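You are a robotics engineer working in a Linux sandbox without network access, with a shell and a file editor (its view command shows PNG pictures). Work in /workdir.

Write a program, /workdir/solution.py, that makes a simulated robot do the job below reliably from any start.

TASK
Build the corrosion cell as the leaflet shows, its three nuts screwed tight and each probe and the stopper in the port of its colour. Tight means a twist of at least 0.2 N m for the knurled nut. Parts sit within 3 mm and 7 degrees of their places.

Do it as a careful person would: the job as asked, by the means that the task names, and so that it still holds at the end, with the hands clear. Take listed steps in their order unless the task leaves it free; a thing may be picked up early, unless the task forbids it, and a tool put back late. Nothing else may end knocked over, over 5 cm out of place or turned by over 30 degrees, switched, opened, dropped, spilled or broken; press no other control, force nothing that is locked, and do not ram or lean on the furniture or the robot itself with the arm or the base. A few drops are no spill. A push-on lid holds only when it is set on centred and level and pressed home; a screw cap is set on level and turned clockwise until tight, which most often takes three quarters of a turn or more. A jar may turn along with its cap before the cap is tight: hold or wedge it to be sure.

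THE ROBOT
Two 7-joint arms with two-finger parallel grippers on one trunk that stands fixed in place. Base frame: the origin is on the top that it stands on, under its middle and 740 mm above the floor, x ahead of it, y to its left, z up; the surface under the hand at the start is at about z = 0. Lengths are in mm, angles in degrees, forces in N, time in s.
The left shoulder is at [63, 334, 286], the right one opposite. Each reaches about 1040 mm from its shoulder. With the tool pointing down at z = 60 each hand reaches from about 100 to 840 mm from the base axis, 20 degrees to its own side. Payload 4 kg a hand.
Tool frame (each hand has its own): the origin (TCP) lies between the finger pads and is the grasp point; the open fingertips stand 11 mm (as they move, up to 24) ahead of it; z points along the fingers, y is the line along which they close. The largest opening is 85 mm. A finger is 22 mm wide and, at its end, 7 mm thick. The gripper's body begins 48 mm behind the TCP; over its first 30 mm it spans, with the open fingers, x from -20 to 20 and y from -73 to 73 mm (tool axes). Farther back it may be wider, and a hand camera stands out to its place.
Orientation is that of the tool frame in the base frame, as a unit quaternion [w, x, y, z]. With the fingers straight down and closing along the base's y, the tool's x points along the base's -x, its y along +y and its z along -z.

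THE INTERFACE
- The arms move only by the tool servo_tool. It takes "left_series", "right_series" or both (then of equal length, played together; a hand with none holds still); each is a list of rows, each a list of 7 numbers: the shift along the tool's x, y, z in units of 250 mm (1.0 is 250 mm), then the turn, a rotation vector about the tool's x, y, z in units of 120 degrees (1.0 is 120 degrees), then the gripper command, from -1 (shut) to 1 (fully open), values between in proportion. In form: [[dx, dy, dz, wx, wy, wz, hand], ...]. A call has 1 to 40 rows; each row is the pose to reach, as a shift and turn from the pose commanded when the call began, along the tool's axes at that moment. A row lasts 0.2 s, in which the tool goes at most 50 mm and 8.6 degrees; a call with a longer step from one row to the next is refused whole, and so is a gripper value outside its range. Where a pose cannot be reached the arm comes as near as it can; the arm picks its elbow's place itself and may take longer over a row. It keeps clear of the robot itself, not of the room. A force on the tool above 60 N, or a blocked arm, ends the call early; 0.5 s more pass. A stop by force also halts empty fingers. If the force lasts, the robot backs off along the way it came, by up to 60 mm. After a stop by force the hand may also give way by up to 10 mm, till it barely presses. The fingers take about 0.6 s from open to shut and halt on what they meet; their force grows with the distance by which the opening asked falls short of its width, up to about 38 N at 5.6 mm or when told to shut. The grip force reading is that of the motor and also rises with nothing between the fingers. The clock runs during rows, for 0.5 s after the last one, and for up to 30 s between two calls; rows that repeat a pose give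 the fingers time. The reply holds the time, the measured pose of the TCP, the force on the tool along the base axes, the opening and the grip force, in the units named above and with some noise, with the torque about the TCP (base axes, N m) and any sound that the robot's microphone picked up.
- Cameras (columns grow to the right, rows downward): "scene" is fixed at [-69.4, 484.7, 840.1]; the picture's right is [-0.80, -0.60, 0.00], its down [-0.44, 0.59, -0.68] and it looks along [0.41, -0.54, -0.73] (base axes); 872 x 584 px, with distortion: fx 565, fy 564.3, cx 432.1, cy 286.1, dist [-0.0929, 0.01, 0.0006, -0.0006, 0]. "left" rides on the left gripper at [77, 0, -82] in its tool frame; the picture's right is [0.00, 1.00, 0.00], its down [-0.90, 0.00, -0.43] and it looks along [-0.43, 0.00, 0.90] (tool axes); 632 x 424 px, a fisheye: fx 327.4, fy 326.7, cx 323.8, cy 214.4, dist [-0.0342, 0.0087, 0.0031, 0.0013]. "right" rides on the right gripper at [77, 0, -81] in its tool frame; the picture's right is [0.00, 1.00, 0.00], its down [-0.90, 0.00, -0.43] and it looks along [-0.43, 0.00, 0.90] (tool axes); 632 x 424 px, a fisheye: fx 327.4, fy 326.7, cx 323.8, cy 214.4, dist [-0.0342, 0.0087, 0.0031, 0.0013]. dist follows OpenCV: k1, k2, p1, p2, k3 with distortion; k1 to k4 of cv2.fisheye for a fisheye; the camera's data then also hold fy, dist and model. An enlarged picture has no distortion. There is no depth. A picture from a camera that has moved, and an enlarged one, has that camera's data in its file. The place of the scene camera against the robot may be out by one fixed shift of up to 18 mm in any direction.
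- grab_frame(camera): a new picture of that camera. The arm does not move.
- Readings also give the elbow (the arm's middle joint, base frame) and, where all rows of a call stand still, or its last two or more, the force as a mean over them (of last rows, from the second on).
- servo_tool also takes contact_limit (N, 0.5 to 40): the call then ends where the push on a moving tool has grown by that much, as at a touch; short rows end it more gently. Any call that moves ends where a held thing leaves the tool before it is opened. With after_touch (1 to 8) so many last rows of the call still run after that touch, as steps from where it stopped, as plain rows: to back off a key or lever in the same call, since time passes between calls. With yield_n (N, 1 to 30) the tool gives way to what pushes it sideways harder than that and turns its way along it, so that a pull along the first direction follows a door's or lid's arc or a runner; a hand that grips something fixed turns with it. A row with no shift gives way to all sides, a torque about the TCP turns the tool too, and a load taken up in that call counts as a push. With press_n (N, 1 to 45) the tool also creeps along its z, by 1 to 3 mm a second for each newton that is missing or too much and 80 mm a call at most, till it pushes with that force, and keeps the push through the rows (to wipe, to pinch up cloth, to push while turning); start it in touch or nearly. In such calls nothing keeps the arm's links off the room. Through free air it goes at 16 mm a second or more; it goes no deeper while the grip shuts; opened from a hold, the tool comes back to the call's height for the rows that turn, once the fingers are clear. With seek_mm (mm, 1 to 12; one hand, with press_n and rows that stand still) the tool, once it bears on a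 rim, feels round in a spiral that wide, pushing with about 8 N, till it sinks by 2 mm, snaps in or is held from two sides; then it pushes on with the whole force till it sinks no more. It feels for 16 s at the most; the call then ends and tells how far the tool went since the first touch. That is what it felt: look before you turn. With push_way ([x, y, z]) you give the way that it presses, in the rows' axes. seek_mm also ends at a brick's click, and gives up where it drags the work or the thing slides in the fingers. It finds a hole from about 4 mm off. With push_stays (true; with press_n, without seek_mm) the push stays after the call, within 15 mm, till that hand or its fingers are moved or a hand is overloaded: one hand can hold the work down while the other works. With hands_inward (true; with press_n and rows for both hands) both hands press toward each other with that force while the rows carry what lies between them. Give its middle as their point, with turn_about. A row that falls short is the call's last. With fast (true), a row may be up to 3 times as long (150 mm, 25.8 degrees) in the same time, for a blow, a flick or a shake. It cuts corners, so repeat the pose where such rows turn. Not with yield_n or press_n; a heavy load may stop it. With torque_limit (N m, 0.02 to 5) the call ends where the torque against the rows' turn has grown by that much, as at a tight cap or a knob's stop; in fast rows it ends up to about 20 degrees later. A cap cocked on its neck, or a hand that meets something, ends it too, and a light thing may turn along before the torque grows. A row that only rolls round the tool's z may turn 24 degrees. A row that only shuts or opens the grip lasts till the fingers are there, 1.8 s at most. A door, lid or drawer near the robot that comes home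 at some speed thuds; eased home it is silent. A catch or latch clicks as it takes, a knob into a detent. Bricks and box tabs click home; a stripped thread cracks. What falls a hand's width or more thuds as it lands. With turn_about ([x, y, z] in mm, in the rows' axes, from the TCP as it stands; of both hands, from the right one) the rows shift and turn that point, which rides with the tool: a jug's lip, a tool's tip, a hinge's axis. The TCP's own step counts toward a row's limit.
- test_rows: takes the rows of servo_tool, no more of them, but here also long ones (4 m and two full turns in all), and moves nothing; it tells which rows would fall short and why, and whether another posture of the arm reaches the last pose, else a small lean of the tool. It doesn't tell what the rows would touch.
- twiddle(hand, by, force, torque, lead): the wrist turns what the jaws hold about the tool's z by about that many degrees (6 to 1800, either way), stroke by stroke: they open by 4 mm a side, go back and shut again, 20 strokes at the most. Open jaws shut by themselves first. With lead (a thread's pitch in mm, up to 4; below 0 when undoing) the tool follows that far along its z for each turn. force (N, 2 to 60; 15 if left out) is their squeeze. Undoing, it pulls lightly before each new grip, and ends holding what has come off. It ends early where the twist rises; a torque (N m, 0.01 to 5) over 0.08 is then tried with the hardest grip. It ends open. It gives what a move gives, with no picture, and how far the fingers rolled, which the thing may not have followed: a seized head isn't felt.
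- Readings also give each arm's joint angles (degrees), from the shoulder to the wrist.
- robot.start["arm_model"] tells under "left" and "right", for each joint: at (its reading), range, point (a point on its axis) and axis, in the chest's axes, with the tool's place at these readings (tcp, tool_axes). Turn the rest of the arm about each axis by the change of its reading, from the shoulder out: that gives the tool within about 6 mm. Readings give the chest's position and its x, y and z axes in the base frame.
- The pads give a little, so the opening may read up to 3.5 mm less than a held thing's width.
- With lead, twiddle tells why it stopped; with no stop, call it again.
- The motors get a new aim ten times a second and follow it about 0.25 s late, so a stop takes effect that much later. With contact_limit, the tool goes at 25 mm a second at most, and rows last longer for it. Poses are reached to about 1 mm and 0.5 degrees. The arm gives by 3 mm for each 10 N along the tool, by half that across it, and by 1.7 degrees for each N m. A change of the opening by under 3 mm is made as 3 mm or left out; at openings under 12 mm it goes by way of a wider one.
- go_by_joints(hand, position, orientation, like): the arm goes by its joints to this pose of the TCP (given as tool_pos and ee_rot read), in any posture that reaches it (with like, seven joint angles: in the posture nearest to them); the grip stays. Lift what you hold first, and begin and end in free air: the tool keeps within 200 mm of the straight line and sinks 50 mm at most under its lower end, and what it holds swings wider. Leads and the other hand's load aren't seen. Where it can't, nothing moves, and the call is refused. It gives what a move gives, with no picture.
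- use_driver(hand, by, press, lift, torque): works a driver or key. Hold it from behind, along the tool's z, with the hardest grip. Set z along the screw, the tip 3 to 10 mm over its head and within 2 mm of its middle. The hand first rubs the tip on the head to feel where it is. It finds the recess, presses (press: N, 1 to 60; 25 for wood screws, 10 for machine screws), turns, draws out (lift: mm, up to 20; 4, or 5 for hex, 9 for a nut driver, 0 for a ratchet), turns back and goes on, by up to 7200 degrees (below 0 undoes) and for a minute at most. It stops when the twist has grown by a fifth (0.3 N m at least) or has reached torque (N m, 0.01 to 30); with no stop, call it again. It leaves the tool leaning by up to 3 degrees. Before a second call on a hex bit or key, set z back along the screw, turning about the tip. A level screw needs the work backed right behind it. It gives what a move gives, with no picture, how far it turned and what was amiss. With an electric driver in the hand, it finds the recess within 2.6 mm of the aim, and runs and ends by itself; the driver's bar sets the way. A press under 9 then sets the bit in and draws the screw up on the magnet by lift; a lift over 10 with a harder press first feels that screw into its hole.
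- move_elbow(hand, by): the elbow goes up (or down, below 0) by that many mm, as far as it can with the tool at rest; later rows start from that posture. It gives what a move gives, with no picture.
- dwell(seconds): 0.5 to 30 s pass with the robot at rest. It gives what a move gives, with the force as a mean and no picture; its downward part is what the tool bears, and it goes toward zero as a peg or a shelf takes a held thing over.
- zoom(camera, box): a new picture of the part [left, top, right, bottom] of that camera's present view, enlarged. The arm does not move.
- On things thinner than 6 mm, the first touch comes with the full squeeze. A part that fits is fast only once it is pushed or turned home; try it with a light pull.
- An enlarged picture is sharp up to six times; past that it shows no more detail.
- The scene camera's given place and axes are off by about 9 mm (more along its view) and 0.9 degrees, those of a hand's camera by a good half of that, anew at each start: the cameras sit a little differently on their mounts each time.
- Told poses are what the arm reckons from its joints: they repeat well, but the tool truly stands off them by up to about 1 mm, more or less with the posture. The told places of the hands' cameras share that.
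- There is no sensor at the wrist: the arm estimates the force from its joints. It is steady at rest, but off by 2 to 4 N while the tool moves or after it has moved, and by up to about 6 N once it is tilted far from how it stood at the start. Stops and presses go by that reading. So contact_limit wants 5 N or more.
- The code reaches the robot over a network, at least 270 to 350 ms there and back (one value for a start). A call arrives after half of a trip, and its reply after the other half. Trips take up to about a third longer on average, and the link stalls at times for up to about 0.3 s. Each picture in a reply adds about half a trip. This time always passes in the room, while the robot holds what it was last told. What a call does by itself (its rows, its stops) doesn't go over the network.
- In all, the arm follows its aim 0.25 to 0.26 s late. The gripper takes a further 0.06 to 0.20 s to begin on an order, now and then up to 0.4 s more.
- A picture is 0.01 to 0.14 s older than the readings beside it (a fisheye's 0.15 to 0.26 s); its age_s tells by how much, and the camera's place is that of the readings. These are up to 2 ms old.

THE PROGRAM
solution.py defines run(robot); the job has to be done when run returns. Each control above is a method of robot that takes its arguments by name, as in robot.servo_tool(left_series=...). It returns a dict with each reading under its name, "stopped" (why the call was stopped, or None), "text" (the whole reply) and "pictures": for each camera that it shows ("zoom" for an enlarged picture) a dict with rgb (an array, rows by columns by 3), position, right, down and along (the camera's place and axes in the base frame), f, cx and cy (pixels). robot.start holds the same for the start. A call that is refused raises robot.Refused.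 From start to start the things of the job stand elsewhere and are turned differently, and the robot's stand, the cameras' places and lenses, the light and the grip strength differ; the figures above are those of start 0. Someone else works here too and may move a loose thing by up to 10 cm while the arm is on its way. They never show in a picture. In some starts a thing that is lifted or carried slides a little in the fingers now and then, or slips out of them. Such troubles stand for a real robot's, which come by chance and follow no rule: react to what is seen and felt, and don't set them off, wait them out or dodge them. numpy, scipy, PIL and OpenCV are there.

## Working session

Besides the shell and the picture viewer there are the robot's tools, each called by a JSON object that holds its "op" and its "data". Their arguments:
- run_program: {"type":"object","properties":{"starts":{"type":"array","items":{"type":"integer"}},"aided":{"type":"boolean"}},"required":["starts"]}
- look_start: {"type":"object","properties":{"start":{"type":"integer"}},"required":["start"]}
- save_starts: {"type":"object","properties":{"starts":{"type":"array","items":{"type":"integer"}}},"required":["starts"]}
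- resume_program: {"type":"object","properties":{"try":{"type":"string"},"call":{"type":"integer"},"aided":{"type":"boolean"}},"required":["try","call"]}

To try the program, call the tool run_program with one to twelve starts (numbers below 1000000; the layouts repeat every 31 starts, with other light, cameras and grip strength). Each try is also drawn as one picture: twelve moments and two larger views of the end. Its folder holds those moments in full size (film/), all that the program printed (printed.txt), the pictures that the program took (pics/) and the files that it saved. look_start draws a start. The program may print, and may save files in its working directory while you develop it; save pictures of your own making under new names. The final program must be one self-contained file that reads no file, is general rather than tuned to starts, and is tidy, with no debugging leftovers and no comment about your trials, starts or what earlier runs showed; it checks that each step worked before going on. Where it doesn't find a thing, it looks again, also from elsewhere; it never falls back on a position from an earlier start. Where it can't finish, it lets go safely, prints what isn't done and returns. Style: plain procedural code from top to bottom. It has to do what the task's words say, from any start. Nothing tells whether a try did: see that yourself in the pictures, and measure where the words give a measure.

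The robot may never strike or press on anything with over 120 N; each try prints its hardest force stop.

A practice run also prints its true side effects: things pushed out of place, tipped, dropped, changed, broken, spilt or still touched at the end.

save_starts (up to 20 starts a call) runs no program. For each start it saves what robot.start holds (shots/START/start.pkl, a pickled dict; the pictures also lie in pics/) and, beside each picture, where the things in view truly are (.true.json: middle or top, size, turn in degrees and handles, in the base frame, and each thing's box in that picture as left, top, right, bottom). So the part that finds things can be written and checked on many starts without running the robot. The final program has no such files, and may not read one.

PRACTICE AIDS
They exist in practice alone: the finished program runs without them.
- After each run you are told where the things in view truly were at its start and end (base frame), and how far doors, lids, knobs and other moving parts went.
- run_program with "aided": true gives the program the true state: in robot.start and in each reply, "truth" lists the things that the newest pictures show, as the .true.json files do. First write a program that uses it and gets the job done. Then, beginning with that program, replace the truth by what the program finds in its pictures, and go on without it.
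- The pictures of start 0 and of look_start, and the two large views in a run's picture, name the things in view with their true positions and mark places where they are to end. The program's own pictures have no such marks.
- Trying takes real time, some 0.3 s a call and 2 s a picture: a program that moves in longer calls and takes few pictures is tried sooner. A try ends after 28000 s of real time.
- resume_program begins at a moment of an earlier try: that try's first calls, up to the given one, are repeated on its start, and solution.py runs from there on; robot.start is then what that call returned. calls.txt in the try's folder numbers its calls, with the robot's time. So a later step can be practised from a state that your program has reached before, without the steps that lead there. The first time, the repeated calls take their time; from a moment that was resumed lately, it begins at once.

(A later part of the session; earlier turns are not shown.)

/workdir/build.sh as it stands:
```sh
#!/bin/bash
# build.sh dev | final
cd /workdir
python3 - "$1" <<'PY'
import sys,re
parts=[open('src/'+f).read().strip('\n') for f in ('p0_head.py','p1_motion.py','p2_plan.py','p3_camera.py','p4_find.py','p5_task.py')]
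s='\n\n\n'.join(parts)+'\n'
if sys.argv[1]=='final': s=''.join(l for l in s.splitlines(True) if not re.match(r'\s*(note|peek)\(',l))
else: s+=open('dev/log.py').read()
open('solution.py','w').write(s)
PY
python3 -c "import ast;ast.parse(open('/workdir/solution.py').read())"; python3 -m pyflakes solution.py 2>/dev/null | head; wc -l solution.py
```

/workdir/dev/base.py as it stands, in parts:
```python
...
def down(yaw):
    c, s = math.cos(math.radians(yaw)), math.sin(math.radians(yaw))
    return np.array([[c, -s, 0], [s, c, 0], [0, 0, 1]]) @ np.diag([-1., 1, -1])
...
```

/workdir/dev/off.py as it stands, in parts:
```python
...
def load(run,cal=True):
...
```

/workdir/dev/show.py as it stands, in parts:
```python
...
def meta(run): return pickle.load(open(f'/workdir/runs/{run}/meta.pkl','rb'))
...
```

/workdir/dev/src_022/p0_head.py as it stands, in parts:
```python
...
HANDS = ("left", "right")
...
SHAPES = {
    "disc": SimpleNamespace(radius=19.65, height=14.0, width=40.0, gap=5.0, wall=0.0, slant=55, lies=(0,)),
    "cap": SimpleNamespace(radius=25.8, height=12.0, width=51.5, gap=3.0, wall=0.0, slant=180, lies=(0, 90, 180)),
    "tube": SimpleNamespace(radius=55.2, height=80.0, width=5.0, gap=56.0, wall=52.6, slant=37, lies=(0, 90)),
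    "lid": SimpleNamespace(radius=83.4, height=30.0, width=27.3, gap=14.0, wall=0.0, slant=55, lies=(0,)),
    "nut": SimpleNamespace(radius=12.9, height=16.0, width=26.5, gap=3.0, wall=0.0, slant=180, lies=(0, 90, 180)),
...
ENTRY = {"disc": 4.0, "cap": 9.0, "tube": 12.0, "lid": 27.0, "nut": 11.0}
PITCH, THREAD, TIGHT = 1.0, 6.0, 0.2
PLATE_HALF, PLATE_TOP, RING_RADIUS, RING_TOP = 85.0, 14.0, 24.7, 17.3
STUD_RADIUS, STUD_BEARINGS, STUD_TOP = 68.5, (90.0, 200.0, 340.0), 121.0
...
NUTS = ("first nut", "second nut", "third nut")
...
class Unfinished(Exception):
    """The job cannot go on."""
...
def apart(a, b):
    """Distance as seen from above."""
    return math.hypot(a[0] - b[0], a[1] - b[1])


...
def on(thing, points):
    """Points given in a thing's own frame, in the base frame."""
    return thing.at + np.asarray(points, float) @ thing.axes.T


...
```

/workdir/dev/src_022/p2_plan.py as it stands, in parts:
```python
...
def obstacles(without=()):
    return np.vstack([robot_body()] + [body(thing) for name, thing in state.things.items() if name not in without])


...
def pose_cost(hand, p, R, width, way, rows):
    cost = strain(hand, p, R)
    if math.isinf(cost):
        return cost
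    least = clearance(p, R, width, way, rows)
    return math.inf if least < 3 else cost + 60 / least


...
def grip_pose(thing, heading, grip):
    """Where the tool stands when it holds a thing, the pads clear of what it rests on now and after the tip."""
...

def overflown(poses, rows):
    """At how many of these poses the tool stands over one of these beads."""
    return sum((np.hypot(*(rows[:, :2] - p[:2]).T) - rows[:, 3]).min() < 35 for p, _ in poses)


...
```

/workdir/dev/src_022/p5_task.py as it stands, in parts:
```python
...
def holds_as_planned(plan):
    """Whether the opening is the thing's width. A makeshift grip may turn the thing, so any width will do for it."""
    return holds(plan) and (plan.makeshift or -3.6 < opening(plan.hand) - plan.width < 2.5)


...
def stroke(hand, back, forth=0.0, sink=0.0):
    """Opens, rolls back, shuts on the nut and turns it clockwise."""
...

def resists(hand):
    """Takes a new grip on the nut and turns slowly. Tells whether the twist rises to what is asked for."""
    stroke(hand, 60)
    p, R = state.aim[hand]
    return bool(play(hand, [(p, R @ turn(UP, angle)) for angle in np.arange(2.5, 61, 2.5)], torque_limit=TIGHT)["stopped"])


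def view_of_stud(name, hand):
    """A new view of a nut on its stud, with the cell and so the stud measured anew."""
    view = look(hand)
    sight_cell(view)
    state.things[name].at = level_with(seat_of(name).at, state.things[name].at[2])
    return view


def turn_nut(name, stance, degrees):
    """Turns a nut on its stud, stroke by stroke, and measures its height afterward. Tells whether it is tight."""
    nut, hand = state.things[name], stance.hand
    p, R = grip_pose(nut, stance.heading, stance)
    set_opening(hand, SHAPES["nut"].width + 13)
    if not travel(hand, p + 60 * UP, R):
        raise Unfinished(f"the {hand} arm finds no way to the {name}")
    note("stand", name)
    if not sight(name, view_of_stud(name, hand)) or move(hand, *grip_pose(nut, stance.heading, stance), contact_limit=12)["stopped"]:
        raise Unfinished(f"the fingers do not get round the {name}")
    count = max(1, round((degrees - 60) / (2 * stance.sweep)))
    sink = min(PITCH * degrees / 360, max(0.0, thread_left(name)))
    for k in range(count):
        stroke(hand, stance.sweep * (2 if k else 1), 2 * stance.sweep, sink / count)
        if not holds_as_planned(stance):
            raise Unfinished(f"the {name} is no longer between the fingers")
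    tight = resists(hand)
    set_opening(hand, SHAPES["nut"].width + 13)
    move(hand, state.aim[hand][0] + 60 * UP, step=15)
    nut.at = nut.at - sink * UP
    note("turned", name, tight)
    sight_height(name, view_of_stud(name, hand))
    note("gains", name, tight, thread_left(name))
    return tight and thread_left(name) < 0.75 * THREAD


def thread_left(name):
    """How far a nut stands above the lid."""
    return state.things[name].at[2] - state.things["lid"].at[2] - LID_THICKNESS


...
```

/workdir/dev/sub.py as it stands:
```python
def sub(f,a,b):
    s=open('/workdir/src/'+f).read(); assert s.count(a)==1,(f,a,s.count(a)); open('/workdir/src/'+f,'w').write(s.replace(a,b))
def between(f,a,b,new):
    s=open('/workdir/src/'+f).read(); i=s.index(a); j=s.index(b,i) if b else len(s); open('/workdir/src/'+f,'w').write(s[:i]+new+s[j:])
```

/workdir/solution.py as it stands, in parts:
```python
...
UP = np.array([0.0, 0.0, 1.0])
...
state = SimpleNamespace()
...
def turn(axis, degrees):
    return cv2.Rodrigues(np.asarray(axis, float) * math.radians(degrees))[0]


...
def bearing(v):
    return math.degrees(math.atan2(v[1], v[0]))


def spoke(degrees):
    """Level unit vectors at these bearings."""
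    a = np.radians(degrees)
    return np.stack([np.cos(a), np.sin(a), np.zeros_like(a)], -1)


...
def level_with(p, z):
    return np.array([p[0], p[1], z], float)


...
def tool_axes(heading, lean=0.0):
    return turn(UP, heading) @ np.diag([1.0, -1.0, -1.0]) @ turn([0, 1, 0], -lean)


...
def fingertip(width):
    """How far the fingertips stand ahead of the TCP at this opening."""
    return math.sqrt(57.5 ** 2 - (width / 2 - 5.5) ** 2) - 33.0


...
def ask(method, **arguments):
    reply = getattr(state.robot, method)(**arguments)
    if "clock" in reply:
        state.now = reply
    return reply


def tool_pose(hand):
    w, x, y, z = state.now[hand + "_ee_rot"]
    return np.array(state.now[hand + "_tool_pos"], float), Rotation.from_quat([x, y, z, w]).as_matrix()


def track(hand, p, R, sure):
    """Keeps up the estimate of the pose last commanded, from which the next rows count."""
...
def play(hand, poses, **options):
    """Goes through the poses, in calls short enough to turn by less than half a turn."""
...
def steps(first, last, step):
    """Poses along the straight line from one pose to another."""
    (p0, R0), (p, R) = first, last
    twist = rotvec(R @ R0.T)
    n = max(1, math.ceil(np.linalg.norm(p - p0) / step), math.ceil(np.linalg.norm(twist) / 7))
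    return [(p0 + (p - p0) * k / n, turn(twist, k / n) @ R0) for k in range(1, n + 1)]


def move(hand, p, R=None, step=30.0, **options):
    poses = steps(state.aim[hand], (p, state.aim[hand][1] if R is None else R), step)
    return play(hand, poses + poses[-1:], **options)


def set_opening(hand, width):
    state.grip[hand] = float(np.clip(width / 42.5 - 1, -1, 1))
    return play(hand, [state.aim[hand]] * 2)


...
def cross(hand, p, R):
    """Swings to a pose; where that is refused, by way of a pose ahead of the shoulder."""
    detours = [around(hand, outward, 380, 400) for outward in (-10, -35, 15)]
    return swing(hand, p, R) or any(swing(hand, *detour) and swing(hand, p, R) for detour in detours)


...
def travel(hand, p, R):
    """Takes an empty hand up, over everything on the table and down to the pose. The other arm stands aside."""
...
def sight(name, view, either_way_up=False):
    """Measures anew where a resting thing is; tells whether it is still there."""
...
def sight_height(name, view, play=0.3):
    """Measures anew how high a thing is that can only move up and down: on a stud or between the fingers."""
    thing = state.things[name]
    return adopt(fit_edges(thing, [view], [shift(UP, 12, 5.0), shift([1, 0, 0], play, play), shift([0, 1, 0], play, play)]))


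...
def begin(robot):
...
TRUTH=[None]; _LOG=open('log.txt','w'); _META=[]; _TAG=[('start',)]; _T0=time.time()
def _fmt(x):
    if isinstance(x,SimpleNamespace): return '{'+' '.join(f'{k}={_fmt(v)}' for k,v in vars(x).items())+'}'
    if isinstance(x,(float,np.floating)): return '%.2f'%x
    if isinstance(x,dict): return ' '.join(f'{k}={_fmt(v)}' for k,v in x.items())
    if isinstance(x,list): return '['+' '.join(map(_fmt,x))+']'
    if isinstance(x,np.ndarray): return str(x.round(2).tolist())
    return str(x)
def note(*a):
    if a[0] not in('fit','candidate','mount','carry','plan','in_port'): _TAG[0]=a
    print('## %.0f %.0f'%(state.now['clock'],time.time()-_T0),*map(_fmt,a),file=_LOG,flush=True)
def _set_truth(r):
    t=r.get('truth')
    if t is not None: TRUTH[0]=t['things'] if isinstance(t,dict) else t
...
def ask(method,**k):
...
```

```bash
cd /workdir && cat > dev/t_yaw.py <<'E'
import pickle,glob,re,sys,numpy as np
rows=[]
for d in sorted(glob.glob('runs/018_*')+glob.glob('runs/019_*')+glob.glob('runs/021_*')+glob.glob('runs/025_*')):
    try: m=pickle.load(open(d+'/meta.pkl','rb'))
    except Exception: continue
    log=open(d+'/log.txt').read()
    g={}
    for h,w,f in re.findall(r'servo (l|r) .* w (2[5-7]\.\d) (\d+\.\d) j',log):
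        if float(f)>10: g.setdefault(h,[]).append(float(f))
    seq={}; hand={}
    for v in m:
        if v['tag'][0] in('stand','turned') and v['truth']:
            n=v['tag'][1]; at=v['things'][n][1]
            c=[t for t in v['truth'] if t['name']=='knurled nut']
            c.sort(key=lambda t:np.hypot(*(np.array(t['centre'][:2])-at[:2])))
            if c: seq.setdefault(n,[]).append((v['tag'][0],c[0]['yaw'],c[0]['foot_top_z'][0])); hand[n]=v['hand'][0]
    if len(seq)<3: continue
    s=int(d.split('start')[1]); out=[]
    for n,q in seq.items():
        y=[a[1] for a in q if a[0]=='turned']; y0=q[0][1]
        inc=[(y0-y[0])%360]+[((y[i]-y[i+1])+30)%360-30 for i in range(len(y)-1)]
        out.append('%s %4d:'%(hand[n],y0)+' '.join('%3d'%x for x in inc[:5]).ljust(19)+' S%4d'%sum(inc))
    rows.append((np.median(sum(g.values(),[])),s%31,' | '.join(out)))
for g,l,t in sorted(rows): print('%4.1f L%2d'%(g,l),t)
E
python3 dev/t_yaw.py
```

```text
19.8 L13 l   15:211 189   0   0     S 400 | r -112:247 127   1   1     S 376 | r  143:244 127   1   1     S 373
20.8 L17 l   24:236 160   0   0   0 S 396 | l   79:205 160   3   1     S 369 | r -152:226 144   1   2     S 373
21.8 L 6 l -117:234 167   0   0     S 401 | l -100:198 167   9   0     S 374 | r  142:227 142   1   1     S 371
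21.8 L13 l  106:239 158   0   0   1 S 398 | l  -91:244 120   8   1   0 S 373 | r  136:236 131   1   0   1 S 369
21.8 L18 r  -21:235 163   0   1     S 399 | r -104:244 125   8   1     S 378 | l  -50:217 156   3   1     S 377
22.8 L11 r  -63:242 154   0   0   0 S 396 | r  -28:180 187   4   2     S 373 | r -111:239 131   0   1     S 371
22.9 L 1 l   51:213 179   0   0     S 392 | r -156:239 129   3   1     S 372 | l   39:241 127   5   0     S 373
23.8 L17 l   24:239 162   0   0     S 401 | l   79:245 124   3   1     S 373 | r -151:239 137   1   1   1 S 379
24.8 L 3 r -160:243 162   0   0     S 405 | l -168:240 127   6   1     S 374 | r -173:238 136   1   0     S 375
24.8 L18 r  -22:234 164   0   0   1 S 399 | r -113:232 136   6   0     S 374 | l  -61:242 133   1   0     S 376
25.8 L17 r   23:237 167   0   0     S 404 | l   79:251 119   4   0     S 374 | r -143:241 137   1   1     S 380
26.8 L10 l -108:237 163   0   0     S 400 | l -118:240 129   5   2     S 376 | r  -70:196 176   1   1     S 374
26.8 L 5 l   92:191 208   0   0     S 399 | l   97:242 128   3   0     S 373 | r  -46:248 129   1   0     S 378
26.8 L15 l   55:219 183   0   0   0 S 402 | r  131:184 188   2   0     S 374 | r  -10:229 145   1   1   2 S 379
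26.8 L19 r  -46:241 173   0   0     S 414 | r  110:230 142   2   0     S 374 | l   33:245 128   0   1     S 374
27.8 L12 l   -9:182 225   0   0     S 407 | r  105:243 131   4   0   2 S 382 | l  136:184 193   2   1     S 380
28.8 L 5 l   92:239 163   0   0     S 402 | l  -33:249 121   5   0     S 375 | r   97:233 145   1   0     S 379
28.8 L 7 r  -60:252 155   0   0     S 407 | l  -37:243 131   5   1   1 S 381 | r   73:244 134   1   1     S 380
28.9 L 8 r  113:238 163   0   1     S 402 | r  106:243 130   4   0     S 377 | r  100:245 131   1   0     S 377
31.8 L 8 l  112:244 159   0   0     S 403 | r  116:243 131   5   1   1 S 382 | r -180:235 144   1   0     S 380
31.8 L13 l  106:242 162   0   1   0 S 405 | l  -91:247 127   4   1     S 379 | r  151:253 125   1   0     S 379
32.8 L14 l  142:241 165   0   0     S 406 | l   -2:190 185   4   0     S 379 | l   16:246 131   1   1   1 S 380
33.8 L11 l  -63:188 218   0   0     S 406 | r   -3:191 182   4   1     S 378 | r  -65:242 135   1   1     S 379
33.8 L16 r  109:238 165   0   0     S 403 | l  177:194 179   4   0     S 377 | l  -50:249 128   0   1     S 378
33.8 L19 r   -6:245 166   1   0     S 412 | r  169:219 159   3   1     S 382 | l   33:248 136   2   1     S 387
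35.8 L17 r   23:213 196   0   0     S 409 | l   79:247 136   4   0     S 387 | r -159:247 138   1   0     S 386
36.8 L 5 l   92:223 183   1   0     S 407 | l  -31:248 131   5   0     S 384 | r   87:249 135   1   1     S 386
36.8 L10 r -118:250 157   0   0     S 407 | l -119:243 130   8   1   2 S 385 | r  -79:237 144   1   0   1 S 386
37.8 L 3 r  145:239 173   0   0     S 412 | l -167:241 139   3   1     S 384 | r   62:218 164   1   1     S 384
37.8 L 9 r  -26:235 172   0   0     S 407 | r -116:249 129   3   0     S 381 | l  152:246 134   1   0     S 381
37.8 L14 l  154:255 153   0   0     S 408 | l  -12:253 125   4   0     S 382 | l   37:251 132   2   1     S 386
37.8 L16 r  109:238 178   0   0     S 416 | l -171:186 191   5   1     S 383 | l  -50:196 185   2   0     S 383
38.9 L 8 r  113:232 176   1   1     S 410 | r  106:244 136   4   0     S 384 | l -170:245 138   1   1     S 385
39.8 L 0 r  -34:246 167   0   0     S 413 | r  106:240 144   3   0     S 387 | r -155:238 149   1   1     S 389
40.7 L 2 r   40:243 173   1   0     S 417 | r  169:192 191   5   0     S 388 | r  -69:238 149   1   1     S 389
41.7 L 6 r -152:243 172   0   1     S 416 | r -120:243 141   4   0     S 388 | r -113:238 152   1   1     S 392
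42.8 L 4 l   -7:197 213   1   0     S 411 | r -146:244 133   5   0   2 S 386 | r  179:236 146   1   0     S 383
42.8 L 4 r   -7:186 227   0   0     S 413 | l -146:244 136   5   0     S 385 | r -172:247 139   1   1     S 388
43.8 L 9 r  -27:254 160   1   0     S 415 | r  136:222 163   2   0     S 387 | r  162:244 143   1   0     S 388
43.8 L15 l   95:241 171   1   0     S 413 | r   61:235 147   6   0     S 388 | r  -12:243 143   1   0     S 387
```

```bash
cd /workdir && cat > dev/exp_press.py <<'E'

def yaw():
    r=state.robot.grab_frame(camera='scene'); _set_truth(r)
    return [t['yaw'] for t in TRUTH[0] if t['name'] in('knurled nut','cell base')]
def run(robot):
    _set_truth(robot.start); begin(robot); hand='left'
    state.grip[hand]=39.9/42.5-1
    try:
        c=np.array([293.8,162.5,119.5]); d=spoke(bearing(np.array([308,95.,0])-c)); u=np.cross(UP,d); B=np.array([d,u,UP]).T
        R0=tool_axes(bearing(d)); g=level_with(c,132.5)
        move(hand,g+60*UP,R0); print(yaw())
        R=turn(np.cross(UP,u),10)@R0
        p=c+12.85*u-R[:,2]*fingertip(0)-7*d-1*u
        set_opening(hand,0)
        for force,drag in ((10,14),(20,20),(20,20),(30,26),(30,26),(45,36),(45,36)):
            move(hand,p+25*UP,R); move(hand,p+5*UP,R,step=5); r=move(hand,p-3*UP,R,step=2,contact_limit=6)
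            p1,R1=state.aim[hand]; t0=tool_pose(hand)[0]
            r=play(hand,[(p1,R1)]*4+[(p1+s*d,R1) for s in np.arange(2,drag+1,2)]+[(p1+drag*d,R1)]*2,press_n=force,push_way=(R.T@-UP).tolist())
            print('press',force,drag,'went',((tool_pose(hand)[0]-t0)@B).round(1),'F',(np.array(r['left_wrist_force'])@B).round(1),r['stopped'],end=' ')
            slack=drag-(tool_pose(hand)[0]-t0)@d
            ask('servo_tool',left_series=[[*(R.T@(-slack*d+z*UP)/250),0,0,0,-1] for z in (2,20,40)]); track(hand,p,R,False)
            print(yaw())
    except Exception:
        traceback.print_exc(file=_LOG); _LOG.flush(); print('CRASH')
    note('end')
E
./build.sh dev; cat dev/exp_press.py >> solution.py
```

```text
1886 solution.py
```

{"op": "resume_program", "data": {"try": "025_start668", "call": 632, "aided": true}}

```text
start 668: the program ran to its end; ended at 1659 s after 45 calls; force stops 0; side effects: none; picture: runs/033_start668/film.png
truly, at the start (base frame, mm): cell base middle [308.0, 95.0, 61.0], turned -99.0 degrees; polished sample disc middle [227.0, 461.0, 7.0], turned -123.0 degrees; masking cap middle [353.0, 458.0, 6.0], turned -111.0 degrees; cell tube middle [225.0, 312.0, 40.0], turned 12.0 degrees; cell lid middle [504.0, 349.0, 15.0], turned 10.0 degrees; graphite electrode middle [328.0, -91.0, 84.0], turned -162.0 degrees; graphite electrode middle [310.0, -202.0, 84.0], turned -162.0 degrees; gas tube middle [294.0, -155.0, 82.0], turned -162.0 degrees; temperature probe middle [359.0, -186.0, 88.0], turned -162.0 degrees; port stopper middle [279.0, -107.0, 105.0], turned -162.0 degrees; reference electrode middle [344.0, -139.0, 72.0], turned -162.0 degrees; knurled nut middle [125.0, 42.0, 8.0], turned -130.0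 degrees; knurled nut middle [342.0, -342.0, 8.0], turned 9.0 degrees; knurled nut middle [157.0, -88.0, 8.0], turned 13.0 degrees; electrode holder middle [319.0, -147.0, 50.0], turned -72.0 degrees; leaflet middle [587.0, -74.0, 133.0], turned -84.0 degrees
truly, at the end (base frame, mm): cell base middle [308.0, 95.0, 61.0], turned -99.0 degrees; polished sample disc middle [307.0, 95.0, 21.0], turned 126.0 degrees; masking cap middle [307.0, 96.0, 25.0], turned 168.0 degrees; cell tube middle [308.0, 95.0, 54.0], turned 22.0 degrees; cell lid middle [316.0, 94.0, 109.0], turned -99.0 degrees; graphite electrode middle [328.0, -91.0, 84.0], turned -162.0 degrees; graphite electrode middle [310.0, -202.0, 84.0], turned -162.0 degrees; gas tube middle [294.0, -155.0, 82.0], turned -162.0 degrees; temperature probe middle [359.0, -186.0, 88.0], turned -162.0 degrees; port stopper middle [279.0, -107.0, 105.0], turned -162.0 degrees; reference electrode middle [344.0, -139.0, 72.0], turned -162.0 degrees; knurled nut middle [274.0, 35.0, 112.0], turned -164.0 degrees; knurled nut middle [294.0, 163.0, 112.0], turned 60.0 degrees; knurled nut middle [376.0, 84.0, 112.0], turned -12.0 degrees; electrode holder middle [319.0, -147.0, 50.0], turned -72.0 degrees; steel coupon middle [309.0, -665.0, 116.0], turned -89.0 degrees
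[-99.0, -165.0, 70.0, -12.0]
press 10 14 went [13.1  0.7 -0.5] F [-3.5  1.2 10.2] None [-99.0, -164.0, 70.0, -12.0]
press 20 20 went [18.3  0.6 -0.7] F [-6.6  1.  18.4] None [-99.0, -164.0, 70.0, -12.0]
press 20 20 went [17.2  1.1 -0.8] F [-6.4  2.2 18.5] None [-99.0, -164.0, 69.0, -12.0]
press 30 26 went [19.8  1.5 -1.2] F [-16.    0.5  29.7] None [-99.0, -164.0, 69.0, -12.0]
press 30 26 went [22.   1.9 -0.7] F [-9.8 -0.1 27.5] None [-99.0, -164.0, 68.0, -12.0]
press 45 36 went [22.9  2.3 -1.6] F [-30.1   2.6  46.5] None [-99.0, -164.0, 61.0, -12.0]
press 45 36 went [23.5  1.9 -1.3] F [-29.5   5.2  45.8] None [-99.0, -164.0, 60.0, -12.0]
```

```bash
cd /workdir && cat src/p3_camera.py | sed -n 1,140p
```

```text
# ---------------------------------------------------------------- the hand cameras

def mount(view, correction):
    """Sets a view's camera pose from the tool's pose and a correction of the mount (a shift and a turn)."""
    view.eye = view.p + view.R @ (CAMERA_PLACE + correction[:3])
    view.axes = view.R @ turn(correction[3:6], 1) @ CAMERA_AXES


def make_view(hand, picture, p, width):
    axes = Rotation.from_matrix(np.array([picture["right"], picture["down"], picture["along"]]).T).as_matrix()
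    view = SimpleNamespace(hand=hand, picture=picture, p=np.array(p, float), R=axes @ CAMERA_AXES.T, width=width)
    view.rgb = cv2.GaussianBlur(picture["rgb"].astype(np.float32), (0, 0), 0.7)
    mount(view, state.mounts[hand])
    return view


def look(hand):
    ask("dwell", seconds=0.5)
    picture = ask("grab_frame", camera=hand)["pictures"][hand]
    return make_view(hand, picture, tool_pose(hand)[0], opening(hand))


def project(view, points):
    """Pixels of points in the base frame, by the fisheye model."""
    picture, v = view.picture, (points - view.eye) @ view.axes
    r = np.maximum(np.hypot(v[..., 0], v[..., 1]), 1e-9)
    angle = np.arctan2(r, v[..., 2])
    scale = angle * np.polyval([*picture["dist"][::-1], 1.0], angle ** 2) / r
    return v[..., :2] * scale[..., None] * [picture["f"], picture["fy"]] + [picture["cx"] - 0.5, picture["cy"] - 0.5]


def sample(image, pixels):
    """Values of an image at a two-dimensional array of pixels."""
    return cv2.remap(image, pixels.astype(np.float32), None, cv2.INTER_LINEAR, borderMode=cv2.BORDER_REPLICATE)


def in_frame(view, pixels):
    rows, columns = view.rgb.shape[:2]
    middle = np.array([columns, rows]) / 2
    return (np.abs(pixels - middle) < middle - 4).all(-1) & (np.linalg.norm(pixels - middle, axis=-1) < 1.03 * view.picture["f"])


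def solids(thing):
    """The opaque convex pieces of a thing, each as its corners."""
    if thing.kind == "base":
        pieces = [grid([-PLATE_HALF, PLATE_HALF], [-PLATE_HALF, PLATE_HALF], [0, PLATE_TOP])]
        pieces += [STUD_RADIUS * spoke(a) + drum(3.5, PLATE_TOP, STUD_TOP, 6) for a in STUD_BEARINGS]
    elif thing.kind == "holder":
        pieces = [grid(*np.outer(HOLDER_HALF, [-1, 1]), [0, HOLDER_TOP])]
    elif thing.kind == "leaflet":
        ends = [-LEAFLET_HALF, LEAFLET_HALF]
        pieces = [np.vstack([grid(ends, [0], [0]), grid(ends, [LEAFLET_DEPTH], [0, LEAFLET_TOP])])]
    elif thing.kind == "lid":
        pieces = [np.vstack([lid_rim(z, 24) for z in (0, LID_THICKNESS)]), drum(BOSS_RADIUS, LID_THICKNESS, SHAPES["lid"].height, 12)]
    else:
        pieces = [] if thing.kind == "tube" else [drum(SHAPES[thing.kind].radius + 0.5, 0, SHAPES[thing.kind].height, 12)]
    return [on(thing, piece) for piece in pieces]


def hand_solids(view):
    margin = 1.5 if state.calibrated[view.hand] else 9.0
    return [view.p + grid(*zip(low - margin, high + margin)) @ view.R.T for low, high in hand_boxes(view.width)[:7]]


def robot_solids():
    pieces = [drum(48, 0, 60, 10), grid([-118, 74], [-30, 30], [85, 110]),
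              np.vstack([circle(19, 105, 8), circle(19, 800, 8) - [180, 0, 0]])]
    return pieces + [drum(50, 0, 335, 10) + shoulder * [1, 1, 0] for shoulder in SHOULDER.values()]


def hidden(points, eye, pieces):
    """Which points lie behind one of these convex pieces, seen from the eye."""
    result = np.zeros(len(points), bool)
    rays = eye - points
    lengths = np.linalg.norm(rays, axis=1)
    for corners in pieces:
        middle = corners.mean(0)
        off_ray = np.linalg.norm(np.cross(eye - middle, rays), axis=1) / lengths
        near = np.flatnonzero(~result & (off_ray < np.linalg.norm(corners - middle, axis=1).max()))
        if len(near):
            planes = np.unique(ConvexHull(corners).equations.round(6), axis=0)
            rate = rays[near] @ planes[:, :3].T + 1e-12
            crossing = -(points[near] @ planes[:, :3].T + planes[:, 3]) / rate
            enters = np.maximum(np.where(rate < 0, crossing, -np.inf).max(1), 1.5 / lengths[near])
            result[near] = enters < np.minimum(np.where(rate > 0, crossing, np.inf).min(1), 1.0)
    return result


def known_solids(without):
    return [piece for name, thing in state.things.items() if name != without for piece in solids(thing)]


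def visible(view, points, without=None):
    """Which points a view shows, with the hand, the robot and all known things but one in the way."""
    pieces = hand_solids(view) + robot_solids() + known_solids(without)
    return in_frame(view, project(view, points)) & ~hidden(points, view.eye, pieces)


# ---------------------------------------------------------------- fitting a thing's edges to a picture

def ring_edge(radius, z, middle=(0.0, 0.0, 0.0)):
    """Edges are rows of a point and the edge's direction there."""
    count = int(np.clip(3 * radius, 16, 90))
    angles = np.arange(count) * 360.0 / count
    return np.hstack([radius * spoke(angles) + z * UP + middle, spoke(angles + 90)])


def line_edge(a, b, count):
    a, b = np.asarray(a, float), np.asarray(b, float)
    return np.hstack([a + np.outer((np.arange(count) + 0.5) / count, b - a), np.tile((b - a) / np.linalg.norm(b - a), (count, 1))])


def loop_edge(corners, count):
    return np.vstack([line_edge(a, b, count) for a, b in zip(corners, np.roll(corners, -1, axis=0))])


def facing(edge, eye):
    """The part of an anticlockwise level outline whose wall is turned to the eye."""
    return edge[(np.cross(edge[:, 3:], UP) * (eye - edge[:, :3])).sum(1) > 0]


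def flank_edges(radius, low, high, eye):
    """The two lines along which an upright cylinder curves out of sight."""
    distance = math.hypot(eye[0], eye[1])
    if distance < 1.3 * radius:
        return []
    feet = radius * spoke(bearing(eye) + np.array([-1, 1]) * math.degrees(math.acos(radius / distance)))
    return [line_edge(foot + low * UP, foot + high * UP, int(np.clip((high - low) / 3, 3, 14))) for foot in feet]


def drum_edges(radius, low, high, eye):
    """The flanks and the two rims that an upright cylinder shows to an eye."""
    top, foot = ring_edge(radius, high), ring_edge(radius, low)
    return flank_edges(radius, low, high, eye) + [top if eye[2] > high else facing(top, eye), foot if eye[2] < low else facing(foot, eye)]


def round_outline(thing, eye):
    """The edges of a disc, a cap, a nut or a probe. A hub or a rod shows only where it has fallen over."""
    kind, radius, height = thing.kind, SHAPES[thing.kind].radius, SHAPES[thing.kind].height
    if thing.in_port:
```

```bash
cd /workdir && grep -n "^def " src/p3_camera.py src/p4_find.py | cut -c1-140; sed -n '/^def sight(/,/^def sight_held/p' src/p4_find.py; sed -n '/^def sight_height/,/^def /p;/^def sight_cell/,/^def /p' src/p4_find.py
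```

```text
src/p3_camera.py:3:def mount(view, correction):
src/p3_camera.py:9:def make_view(hand, picture, p, width):
src/p3_camera.py:17:def look(hand):
src/p3_camera.py:23:def project(view, points):
src/p3_camera.py:32:def sample(image, pixels):
src/p3_camera.py:37:def in_frame(view, pixels):
src/p3_camera.py:43:def solids(thing):
src/p3_camera.py:60:def hand_solids(view):
src/p3_camera.py:65:def robot_solids():
src/p3_camera.py:71:def hidden(points, eye, pieces):
src/p3_camera.py:89:def known_solids(without):
src/p3_camera.py:93:def visible(view, points, without=None):
src/p3_camera.py:101:def ring_edge(radius, z, middle=(0.0, 0.0, 0.0)):
src/p3_camera.py:108:def line_edge(a, b, count):
src/p3_camera.py:113:def loop_edge(corners, count):
src/p3_camera.py:117:def facing(edge, eye):
src/p3_camera.py:122:def flank_edges(radius, low, high, eye):
src/p3_camera.py:131:def drum_edges(radius, low, high, eye):
src/p3_camera.py:137:def round_outline(thing, eye):
src/p3_camera.py:155:def outline(thing, eye):
src/p3_camera.py:183:def edge_profiles(view, points, directions, reach):
src/p3_camera.py:197:def sureness(change):
src/p3_camera.py:201:def find_edges(view, points, directions):
src/p3_camera.py:213:def nudged(thing, freedoms, amounts, pivot):
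src/p3_camera.py:221:def shift(way, search, spread=50.0):
src/p3_camera.py:226:def swivel(axis, search, spread=50.0):
src/p3_camera.py:230:def seen_edges(thing, view):
src/p3_camera.py:240:def fit_edges(thing, views, freedoms, pivot=None):
src/p3_camera.py:287:def sliding(thing, search, search_turn=4.0):
src/p3_camera.py:293:def fit_mount(hand, views):
src/p4_find.py:3:def tone_of(rgb):
src/p4_find.py:8:def tones(view):
src/p4_find.py:20:def likeness(view, colour):
src/p4_find.py:37:def band(inner, outer, z):
src/p4_find.py:41:def paint_of(thing):
src/p4_find.py:45:def template(thing):
src/p4_find.py:82:def colour_map(views, colour, z):
src/p4_find.py:95:def candidates(name, views, level=0.0, lie=0, lift=0.0):
src/p4_find.py:122:def is_free(places):
src/p4_find.py:128:def best_views(thing, views):
src/p4_find.py:133:def locate(name, views):
src/p4_find.py:146:def has_its_colour(thing, views):
src/p4_find.py:152:def stands_in_port(probe, view):
src/p4_find.py:160:def adopt(fit):
src/p4_find.py:169:def sight(name, view, either_way_up=False):
src/p4_find.py:180:def move_cell(before):
src/p4_find.py:188:def sight_cell(view):
src/p4_find.py:196:def sight_height(name, view, play=0.3):
src/p4_find.py:202:def sight_held(name, view):
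src/p4_find.py:213:def sweep(radius, twist=0.0):
src/p4_find.py:224:def views_over(hand, at, stations, most=math.inf):
src/p4_find.py:236:def calibrate(views):
src/p4_find.py:254:def locate_all(names, views):
src/p4_find.py:262:def survey():
src/p4_find.py:280:def tumbling(thing):
src/p4_find.py:286:def guesses(spot, lies):
src/p4_find.py:294:def likely_spots(name, views):
src/p4_find.py:307:def is_buried(thing):
src/p4_find.py:313:def evidence(fit):
src/p4_find.py:321:def fit_fallen(guessed, views):
src/p4_find.py:333:def close_views(thing):
src/p4_find.py:344:def is_genuine(fit, views):
src/p4_find.py:353:def is_new(guessed, earlier):
src/p4_find.py:357:def search(lost, views, tried):
src/p4_find.py:375:def find_again(name, hand):
def sight(name, view, either_way_up=False):
    """Measures anew where a resting thing is; tells whether it is still there."""
    thing = state.things[name]
    freedoms = sliding(thing, 8, 2) + [shift(UP, 0, 1.0)] * (thing.kind in ("base", "lid"))
    fit = fit_edges(thing, [view], freedoms)
    if either_way_up and thing.kind in UPENDED_BONUS and lie_of(thing) != 90:
        both = fit, fit_edges(upended(thing), [view], freedoms)
        fit = max(both, key=lambda fit: fit.support + UPENDED_BONUS[fit.kind] * (lie_of(fit) == 180))
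    return (thing.kind != "probe" or has_its_colour(fit, [view])) and adopt(fit)


def move_cell(before):
    """Takes all that is in the cell along with the one part whose place has just been measured anew."""
    after = state.things[before.name]
    swivelled = after.axes @ before.axes.T
    for part in [state.things[name] for name in state.cell if name != before.name]:
        part.at, part.axes = after.at + swivelled @ (part.at - before.at), swivelled @ part.axes


def sight_cell(view):
    """Measures anew where the cell is, by its lid or else by its base."""
    before = copy_of(state.things["lid" if "lid" in state.cell else "base"])
    seen = sight(before.name, view)
    move_cell(before)
    return seen


def sight_height(name, view, play=0.3):
    """Measures anew how high a thing is that can only move up and down: on a stud or between the fingers."""
    thing = state.things[name]
    return adopt(fit_edges(thing, [view], [shift(UP, 12, 5.0), shift([1, 0, 0], play, play), shift([0, 1, 0], play, play)]))


def sight_held(name, view):
def sight_cell(view):
    """Measures anew where the cell is, by its lid or else by its base."""
    before = copy_of(state.things["lid" if "lid" in state.cell else "base"])
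    seen = sight(before.name, view)
    move_cell(before)
    return seen


def sight_height(name, view, play=0.3):
def sight_height(name, view, play=0.3):
    """Measures anew how high a thing is that can only move up and down: on a stud or between the fingers."""
    thing = state.things[name]
    return adopt(fit_edges(thing, [view], [shift(UP, 12, 5.0), shift([1, 0, 0], play, play), shift([0, 1, 0], play, play)]))


def sight_held(name, view):
```

```bash
cd /workdir && cat dev/sub.py && python3 - <<'E'
import sys; sys.path.insert(0,'dev')
from sub import *
between('p5_task.py','def resists(hand):','def view_of_stud(name, hand):','')
between('p5_task.py','def turn_nut(name, stance, degrees):','def thread_left(name):','''def stand_over(name, hand, p, R):
    """Takes the open hand to a place over a nut on its stud, and measures the nut from there."""
    set_opening(hand, SHAPES["nut"].width + 13)
    if not travel(hand, p + 60 * UP, R):
        raise Unfinished(f"the {hand} arm finds no way to the {name}")
    note("stand", name)
    if not sight(name, view_of_stud(name, hand)):
        raise Unfinished(f"the {name} is not seen on its stud")


def turn_nut(name, stance, degrees):
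    """Turns a nut on its stud, stroke by stroke, and measures its height afterward."""
    nut, hand = state.things[name], stance.hand
    stand_over(name, hand, *grip_pose(nut, stance.heading, stance))
    if move(hand, *grip_pose(nut, stance.heading, stance), contact_limit=12)["stopped"]:
        raise Unfinished(f"the fingers do not get round the {name}")
    count = math.ceil(degrees / (2 * stance.sweep))
    sink = min(PITCH * degrees / 360, max(0.0, thread_left(name)))
    for k in range(count):
        stroke(hand, degrees / count * (1 if k else 0.5), degrees / count, sink / count)
        if not holds_as_planned(stance):
            raise Unfinished(f"the {name} is no longer between the fingers")
    set_opening(hand, SHAPES["nut"].width + 13)
    move(hand, state.aim[hand][0] + 60 * UP, step=15)
    nut.at = nut.at - sink * UP
    note("turned", name)
    sight_height(name, view_of_stud(name, hand))


def press_along(hand, shift, force):
    """Shifts the aim of a tool that presses down. Returns the reply."""
    p, R = state.aim[hand]
    poses = steps((p, R), (p + shift, R), 1.5)
    return play(hand, poses + poses[-1:] * 3, press_n=force, push_way=(R.T @ -UP).tolist())


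def push_nut(name, push):
    """Presses the shut fingertips on a nut's rim and pushes it round until they slide. Tells the twist that this took."""
    nut, hand, along = state.things[name], push.hand, spoke(push.way)
    stand_over(name, hand, *rim_pose(nut, push))
    p, R = rim_pose(nut, push)
    set_opening(hand, 0)
    move(hand, p + 8 * UP, R, step=15)
    move(hand, p - 6 * UP, R, step=2, contact_limit=8)
    reply = press_along(hand, 0 * along, RIM_PRESS)
    start, pushed, slid = tool_pose(hand)[0], 0.0, 0.0
    nut.at = nut.at + (start[2] - p[2]) * UP
    note("rim", name, start - p, thread_left(name))
    while not reply["stopped"] and slid < 6 and pushed < 40:
        reply = press_along(hand, (12 - slid) * along, RIM_PRESS)
        pushed, slid = pushed + 12 - slid, (tool_pose(hand)[0] - start) @ along
        note("slid", name, pushed, slid, np.array(reply[hand + "_wrist_force"]) @ np.array([along, spoke(push.way + 90), UP]).T)
    drag = np.array(reply[hand + "_wrist_force"])
    if not reply["stopped"]:
        reply = press_along(hand, (slid - pushed) * along, RIM_PRESS)  # Takes the spring out of the arm.
    twist = (reply[hand + "_wrist_force"] - drag) @ along * SHAPES["nut"].radius / 1000
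    note("unloaded", name, (tool_pose(hand)[0] - start) @ np.array([along, spoke(push.way + 90), UP]).T, np.array(reply[hand + "_wrist_force"]) @ np.array([along, spoke(push.way + 90), UP]).T, twist)
    move(hand, state.aim[hand][0] + 60 * UP, step=6)
    return twist


''')
sub('p2_plan.py','def overflown(poses, rows):','''def rim_pose(nut, push):
    """Where the tool stands when the ends of its shut pads bear on a nut's rim, ready to push it round."""
    outward = spoke(push.way + 90)
    R = turn(np.cross(UP, outward), 12) @ tool_axes(push.heading)
    rim = nut.at + SHAPES["nut"].height * UP + (SHAPES["nut"].radius - 2) * outward - 7 * spoke(push.way)
    return rim - fingertip(0) * R[:, 2], R


def plan_push(name):
    """The hand, its heading and the way to push a nut's rim. A push toward the cell's middle is least apt to tip it."""
    nut, rows, options = state.things[name], obstacles([name]), []
    for hand, astray, facing in itertools.product(HANDS, range(-75, 76, 15), (0, 180)):
        way = bearing(state.things["base"].at - nut.at) + astray
        push = SimpleNamespace(hand=hand, way=way, heading=way + facing)
        p, R = rim_pose(nut, push)
        push.cost = pose_cost(hand, p + 20 * UP, R, 0, UP, rows) + (astray / 25) ** 2
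        options.append(push)
    best = min(options, key=cost_of)
    if math.isinf(best.cost):
        raise Unfinished(f"no hand can tighten the {name}")
    return best


def overflown(poses, rows):''')
sub('p0_head.py','PITCH, THREAD, TIGHT = 1.0, 6.0, 0.2','PITCH, THREAD, TIGHT, RIM_PRESS = 1.0, 6.0, 0.2, 45.0')
E
python3 - <<'E'
import pickle,numpy as np
m=pickle.load(open('/workdir/runs/025_start668/meta.pkl','rb'))
v=[x for x in m if x['call']<=632][-1]; print(v['tag'],v['call'])
mounts={x['hand']:x['mount'].tolist() for x in m if x['call']<=632}
th={n:(k,a.tolist(),ax.tolist()) for n,(k,a,ax,_) in v['things'].items()}
open('/workdir/dev/st668.py','w').write('\nTH=%r\nMOUNTS=%r\n'%(th,mounts)+'''
def restore(robot):
    _set_truth(robot.start); begin(robot)
    for n,(k,a,ax) in TH.items(): state.things[n]=SimpleNamespace(name=n,kind=k,at=np.array(a),axes=np.array(ax),in_port=False)
    state.mounts={h:np.array(x) for h,x in MOUNTS.items()}; state.calibrated=dict.fromkeys(HANDS,True); state.parked['right']=True
    state.cell=['base','disc','cap','tube','lid',*NUTS]; state.grip['left']=39.9/42.5-1
    lid=state.things['lid']
    state.studs={n:min(STUD_BEARINGS,key=lambda b:apart(on(lid,STUD_RADIUS*spoke(b)),state.things[n].at)) for n in NUTS}
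    state.studs=dict(sorted(state.studs.items(),key=lambda kv:kv[1]))
def yaws():
    r=state.robot.grab_frame(camera='scene'); _set_truth(r)
    return [(t['centre'][0],t['yaw']) for t in TRUTH[0] if t['name'] in('knurled nut','cell base')]
''')
E
cat > dev/exp_press.py <<'E'

def run(robot):
    restore(robot)
    try:
        for k in range(3):
            for n in list(state.studs)[(k>0):]:
                push=plan_push(n); t=push_nut(n,push); print(n,_fmt(push),'twist %.2f left %.1f'%(t,thread_left(n)),yaws())
    except Exception:
        traceback.print_exc(file=_LOG); _LOG.flush(); print('CRASH')
    note('end')
E
./build.sh dev; cat dev/st668.py dev/exp_press.py >> solution.py
```

```text
def sub(f,a,b):
    s=open('/workdir/src/'+f).read(); assert s.count(a)==1,(f,a,s.count(a)); open('/workdir/src/'+f,'w').write(s.replace(a,b))
def between(f,a,b,new):
    s=open('/workdir/src/'+f).read(); i=s.index(a); j=s.index(b,i) if b else len(s); open('/workdir/src/'+f,'w').write(s[:i]+new+s[j:])
('turned', 'first nut', True) 632
1937 solution.py
```

{"op": "resume_program", "data": {"try": "025_start668", "call": 632, "aided": true}}

```text
start 668: the program ran to its end; ended at 1586 s after 6 calls; force stops 0; side effects: none; picture: runs/034_start668/film.png
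truly, at the start (base frame, mm): cell base middle [308.0, 95.0, 61.0], turned -99.0 degrees; polished sample disc middle [227.0, 461.0, 7.0], turned -123.0 degrees; masking cap middle [353.0, 458.0, 6.0], turned -111.0 degrees; cell tube middle [225.0, 312.0, 40.0], turned 12.0 degrees; cell lid middle [504.0, 349.0, 15.0], turned 10.0 degrees; graphite electrode middle [328.0, -91.0, 84.0], turned -162.0 degrees; graphite electrode middle [310.0, -202.0, 84.0], turned -162.0 degrees; gas tube middle [294.0, -155.0, 82.0], turned -162.0 degrees; temperature probe middle [359.0, -186.0, 88.0], turned -162.0 degrees; port stopper middle [279.0, -107.0, 105.0], turned -162.0 degrees; reference electrode middle [344.0, -139.0, 72.0], turned -162.0 degrees; knurled nut middle [125.0, 42.0, 8.0], turned -130.0 degrees; knurled nut middle [342.0, -342.0, 8.0], turned 9.0 degrees; knurled nut middle [157.0, -88.0, 8.0], turned 13.0 degrees; electrode holder middle [319.0, -147.0, 50.0], turned -72.0 degrees; leaflet middle [587.0, -74.0, 133.0], turned -84.0 degrees
truly, at the end (base frame, mm): cell base middle [308.0, 95.0, 61.0], turned -99.0 degrees; polished sample disc middle [307.0, 95.0, 21.0], turned 126.0 degrees; masking cap middle [307.0, 96.0, 25.0], turned 168.0 degrees; cell tube middle [308.0, 96.0, 54.0], turned 22.0 degrees; cell lid middle [316.0, 94.0, 109.0], turned -99.0 degrees; graphite electrode middle [328.0, -91.0, 84.0], turned -162.0 degrees; graphite electrode middle [310.0, -202.0, 84.0], turned -162.0 degrees; gas tube middle [294.0, -155.0, 82.0], turned -162.0 degrees; temperature probe middle [359.0, -186.0, 88.0], turned -162.0 degrees; port stopper middle [279.0, -107.0, 105.0], turned -162.0 degrees; reference electrode middle [344.0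, -139.0, 72.0], turned -162.0 degrees; knurled nut middle [274.0, 35.0, 112.0], turned -165.0 degrees; knurled nut middle [294.0, 163.0, 112.0], turned 70.0 degrees; knurled nut middle [376.0, 85.0, 112.0], turned -12.0 degrees; electrode holder middle [319.0, -147.0, 50.0], turned -72.0 degrees; leaflet middle [587.0, -74.0, 133.0], turned -84.0 degrees
CRASH
```

```bash
cd /workdir && tail -12 runs/034_start668/log.txt | cut -c1-200; sed -n 1,36p src/p4_find.py; sed -n '/^def adopt/,/^def sight/p' src/p4_find.py
```

```text
    fit = fit_edges(thing, [view], freedoms)
  File "solution.py", line 1001, in fit_edges
    slopes = slopes_at(amounts, gather(edge_profiles, amounts, 1)[1])
                                ~~~~~~^^^^^^^^^^^^^^^^^^^^^^^^^^^
  File "solution.py", line 997, in gather
    found = [function(view, on(moved, edges[:, :3]), edges[:, 3:] @ moved.axes.T, *extra) for view, edges in seen]
             ~~~~~~~~^^^^^^^^^^^^^^^^^^^^^^^^^^^^^^^^^^^^^^^^^^^^^^^^^^^^^^^^^^^^^^^^^^^^
  File "solution.py", line 928, in edge_profiles
    gain = max(1.0, 135 / math.exp(state.table_tone[view.hand][0]))  # For a dark picture.
                                   ~~~~~~~~~~~~~~~~^^^^^^^^^^^
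KeyError: 'left'
## 1586 6 end
# ---------------------------------------------------------------- finding things by their colours

def tone_of(rgb):
    """Log brightness, log red over green and log blue over green."""
    return np.log(np.stack([rgb.mean(-1), rgb[..., 0] / rgb[..., 1], rgb[..., 2] / rgb[..., 1]], -1))


def tones(view):
    """The picture's tones. Notes the table's tone too, which stands in for views that show too little of the table."""
    if not hasattr(view, "tones"):
        view.tones = tone_of(cv2.GaussianBlur(view.rgb, (0, 0), 0.8) + 1)
        places = grid(np.arange(60, 480, 12), np.arange(-380, 440, 12), [0])
        places = places[visible(view, places)]
        if len(places) > 150 or view.hand not in state.table_tone:
            state.table_tone[view.hand] = np.median(sample(view.tones, project(view, places)[None])[0], axis=0)
        view.table_tone = state.table_tone[view.hand]
    return view.tones


def likeness(view, colour):
    """How well each pixel matches a colour, from 0 to 1. The mirror disc has no colour of its own, only an edge.

    A colour is reckoned in several shades, since it fades where a bright picture clips.
    """
    tone = tones(view)
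    if colour == "edge":
        slope = np.hypot(*np.gradient(tone[..., 0]))
        return slope ** 2 / (slope ** 2 + 0.02 ** 2)
    middle, spread = np.array(COLOURS[colour])
    brightness, red, blue = np.exp(view.table_tone + middle)
    rgb = np.array([red, 1, blue]) * 3 * brightness / (red + 1 + blue)
    shades = tone_of(np.minimum(np.outer(np.exp(np.linspace(-0.3, 0.3, 13)), rgb), 256))
    misses = [tone[..., 0] - shades[6, 0]] + [tone[..., k] - np.interp(tone[..., 0], shades[:, 0], shades[:, k]) for k in (1, 2)]
    return np.exp(-0.5 * sum((miss / s) ** 2 for miss, s in zip(misses, spread))).astype(np.float32)


def adopt(fit):
    """Notes a fit as the thing's place, if the pictures bear it out."""
    note("fit", fit.name, fit.at, fit.at - state.things[fit.name].at, yaw_of(fit), tilt_of(fit), fit.support)
    if fit.support < LEAST_SUPPORT[fit.kind]:
        return False
    state.things[fit.name].at, state.things[fit.name].axes = fit.at, fit.axes
    return True


def sight(name, view, either_way_up=False):
```

```bash
cd /workdir && sed -i "s/    lid=state.things\['lid'\]/    lid=state.things['lid']; state.table_tone={h:np.array([5.0,0,0]) for h in HANDS}/" dev/st668.py && ./build.sh dev; cat dev/st668.py dev/exp_press.py >> solution.py
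```

```text
1937 solution.py
```

{"op": "resume_program", "data": {"try": "025_start668", "call": 632, "aided": true}}

```text
start 668: the program ran to its end; ended at 1797 s after 108 calls; force stops 0; side effects: none; picture: runs/035_start668/film.png
truly, at the start (base frame, mm): cell base middle [308.0, 95.0, 61.0], turned -99.0 degrees; polished sample disc middle [227.0, 461.0, 7.0], turned -123.0 degrees; masking cap middle [353.0, 458.0, 6.0], turned -111.0 degrees; cell tube middle [225.0, 312.0, 40.0], turned 12.0 degrees; cell lid middle [504.0, 349.0, 15.0], turned 10.0 degrees; graphite electrode middle [328.0, -91.0, 84.0], turned -162.0 degrees; graphite electrode middle [310.0, -202.0, 84.0], turned -162.0 degrees; gas tube middle [294.0, -155.0, 82.0], turned -162.0 degrees; temperature probe middle [359.0, -186.0, 88.0], turned -162.0 degrees; port stopper middle [279.0, -107.0, 105.0], turned -162.0 degrees; reference electrode middle [344.0, -139.0, 72.0], turned -162.0 degrees; knurled nut middle [125.0, 42.0, 8.0], turned -130.0 degrees; knurled nut middle [342.0, -342.0, 8.0], turned 9.0 degrees; knurled nut middle [157.0, -88.0, 8.0], turned 13.0 degrees; electrode holder middle [319.0, -147.0, 50.0], turned -72.0 degrees; leaflet middle [587.0, -74.0, 133.0], turned -84.0 degrees
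truly, at the end (base frame, mm): cell base middle [308.0, 95.0, 61.0], turned -99.0 degrees; polished sample disc middle [307.0, 96.0, 21.0], turned 126.0 degrees; masking cap middle [307.0, 96.0, 25.0], turned 168.0 degrees; cell tube middle [308.0, 96.0, 54.0], turned 22.0 degrees; cell lid middle [316.0, 94.0, 109.0], turned -99.0 degrees; graphite electrode middle [328.0, -91.0, 84.0], turned -162.0 degrees; graphite electrode middle [310.0, -202.0, 84.0], turned -162.0 degrees; gas tube middle [294.0, -155.0, 82.0], turned -162.0 degrees; temperature probe middle [359.0, -186.0, 88.0], turned -162.0 degrees; port stopper middle [279.0, -107.0, 105.0], turned -162.0 degrees; reference electrode middle [344.0, -139.0, 72.0], turned -162.0 degrees; knurled nut middle [274.0, 35.0, 112.0], turned -179.0 degrees; knurled nut middle [294.0, 163.0, 112.0], turned 67.0 degrees; knurled nut middle [376.0, 85.0, 112.0], turned -12.0 degrees; electrode holder middle [319.0, -147.0, 50.0], turned -72.0 degrees; leaflet middle [587.0, -74.0, 133.0], turned -84.0 degrees
first nut {hand=left way=170.73 heading=350.73 cost=2.09} twist 0.43 left -2.1 [(308.0, -99.0), (274.0, -164.0), (294.0, 70.0), (376.0, -13.0)]
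second nut {hand=right way=-78.86 heading=101.14 cost=2.11} twist 0.47 left -1.0 [(308.0, -99.0), (274.0, -164.0), (294.0, 69.0), (376.0, -13.0)]
third nut {hand=right way=60.92 heading=60.92 cost=1.73} twist 0.08 left -0.6 [(308.0, -99.0), (274.0, -166.0), (294.0, 69.0), (376.0, -13.0)]
second nut {hand=right way=-78.98 heading=101.02 cost=2.11} twist 0.37 left -0.8 [(308.0, -99.0), (274.0, -166.0), (294.0, 69.0), (376.0, -13.0)]
third nut {hand=right way=60.91 heading=60.91 cost=1.73} twist 0.11 left -0.5 [(308.0, -99.0), (274.0, -167.0), (294.0, 69.0), (376.0, -13.0)]
second nut {hand=right way=-78.63 heading=101.37 cost=2.12} twist 0.32 left -0.9 [(308.0, -99.0), (274.0, -167.0), (294.0, 67.0), (376.0, -12.0)]
third nut {hand=right way=61.32 heading=61.32 cost=1.73} twist -0.03 left -0.7 [(308.0, -99.0), (274.0, -179.0), (294.0, 67.0), (376.0, -12.0)]
```

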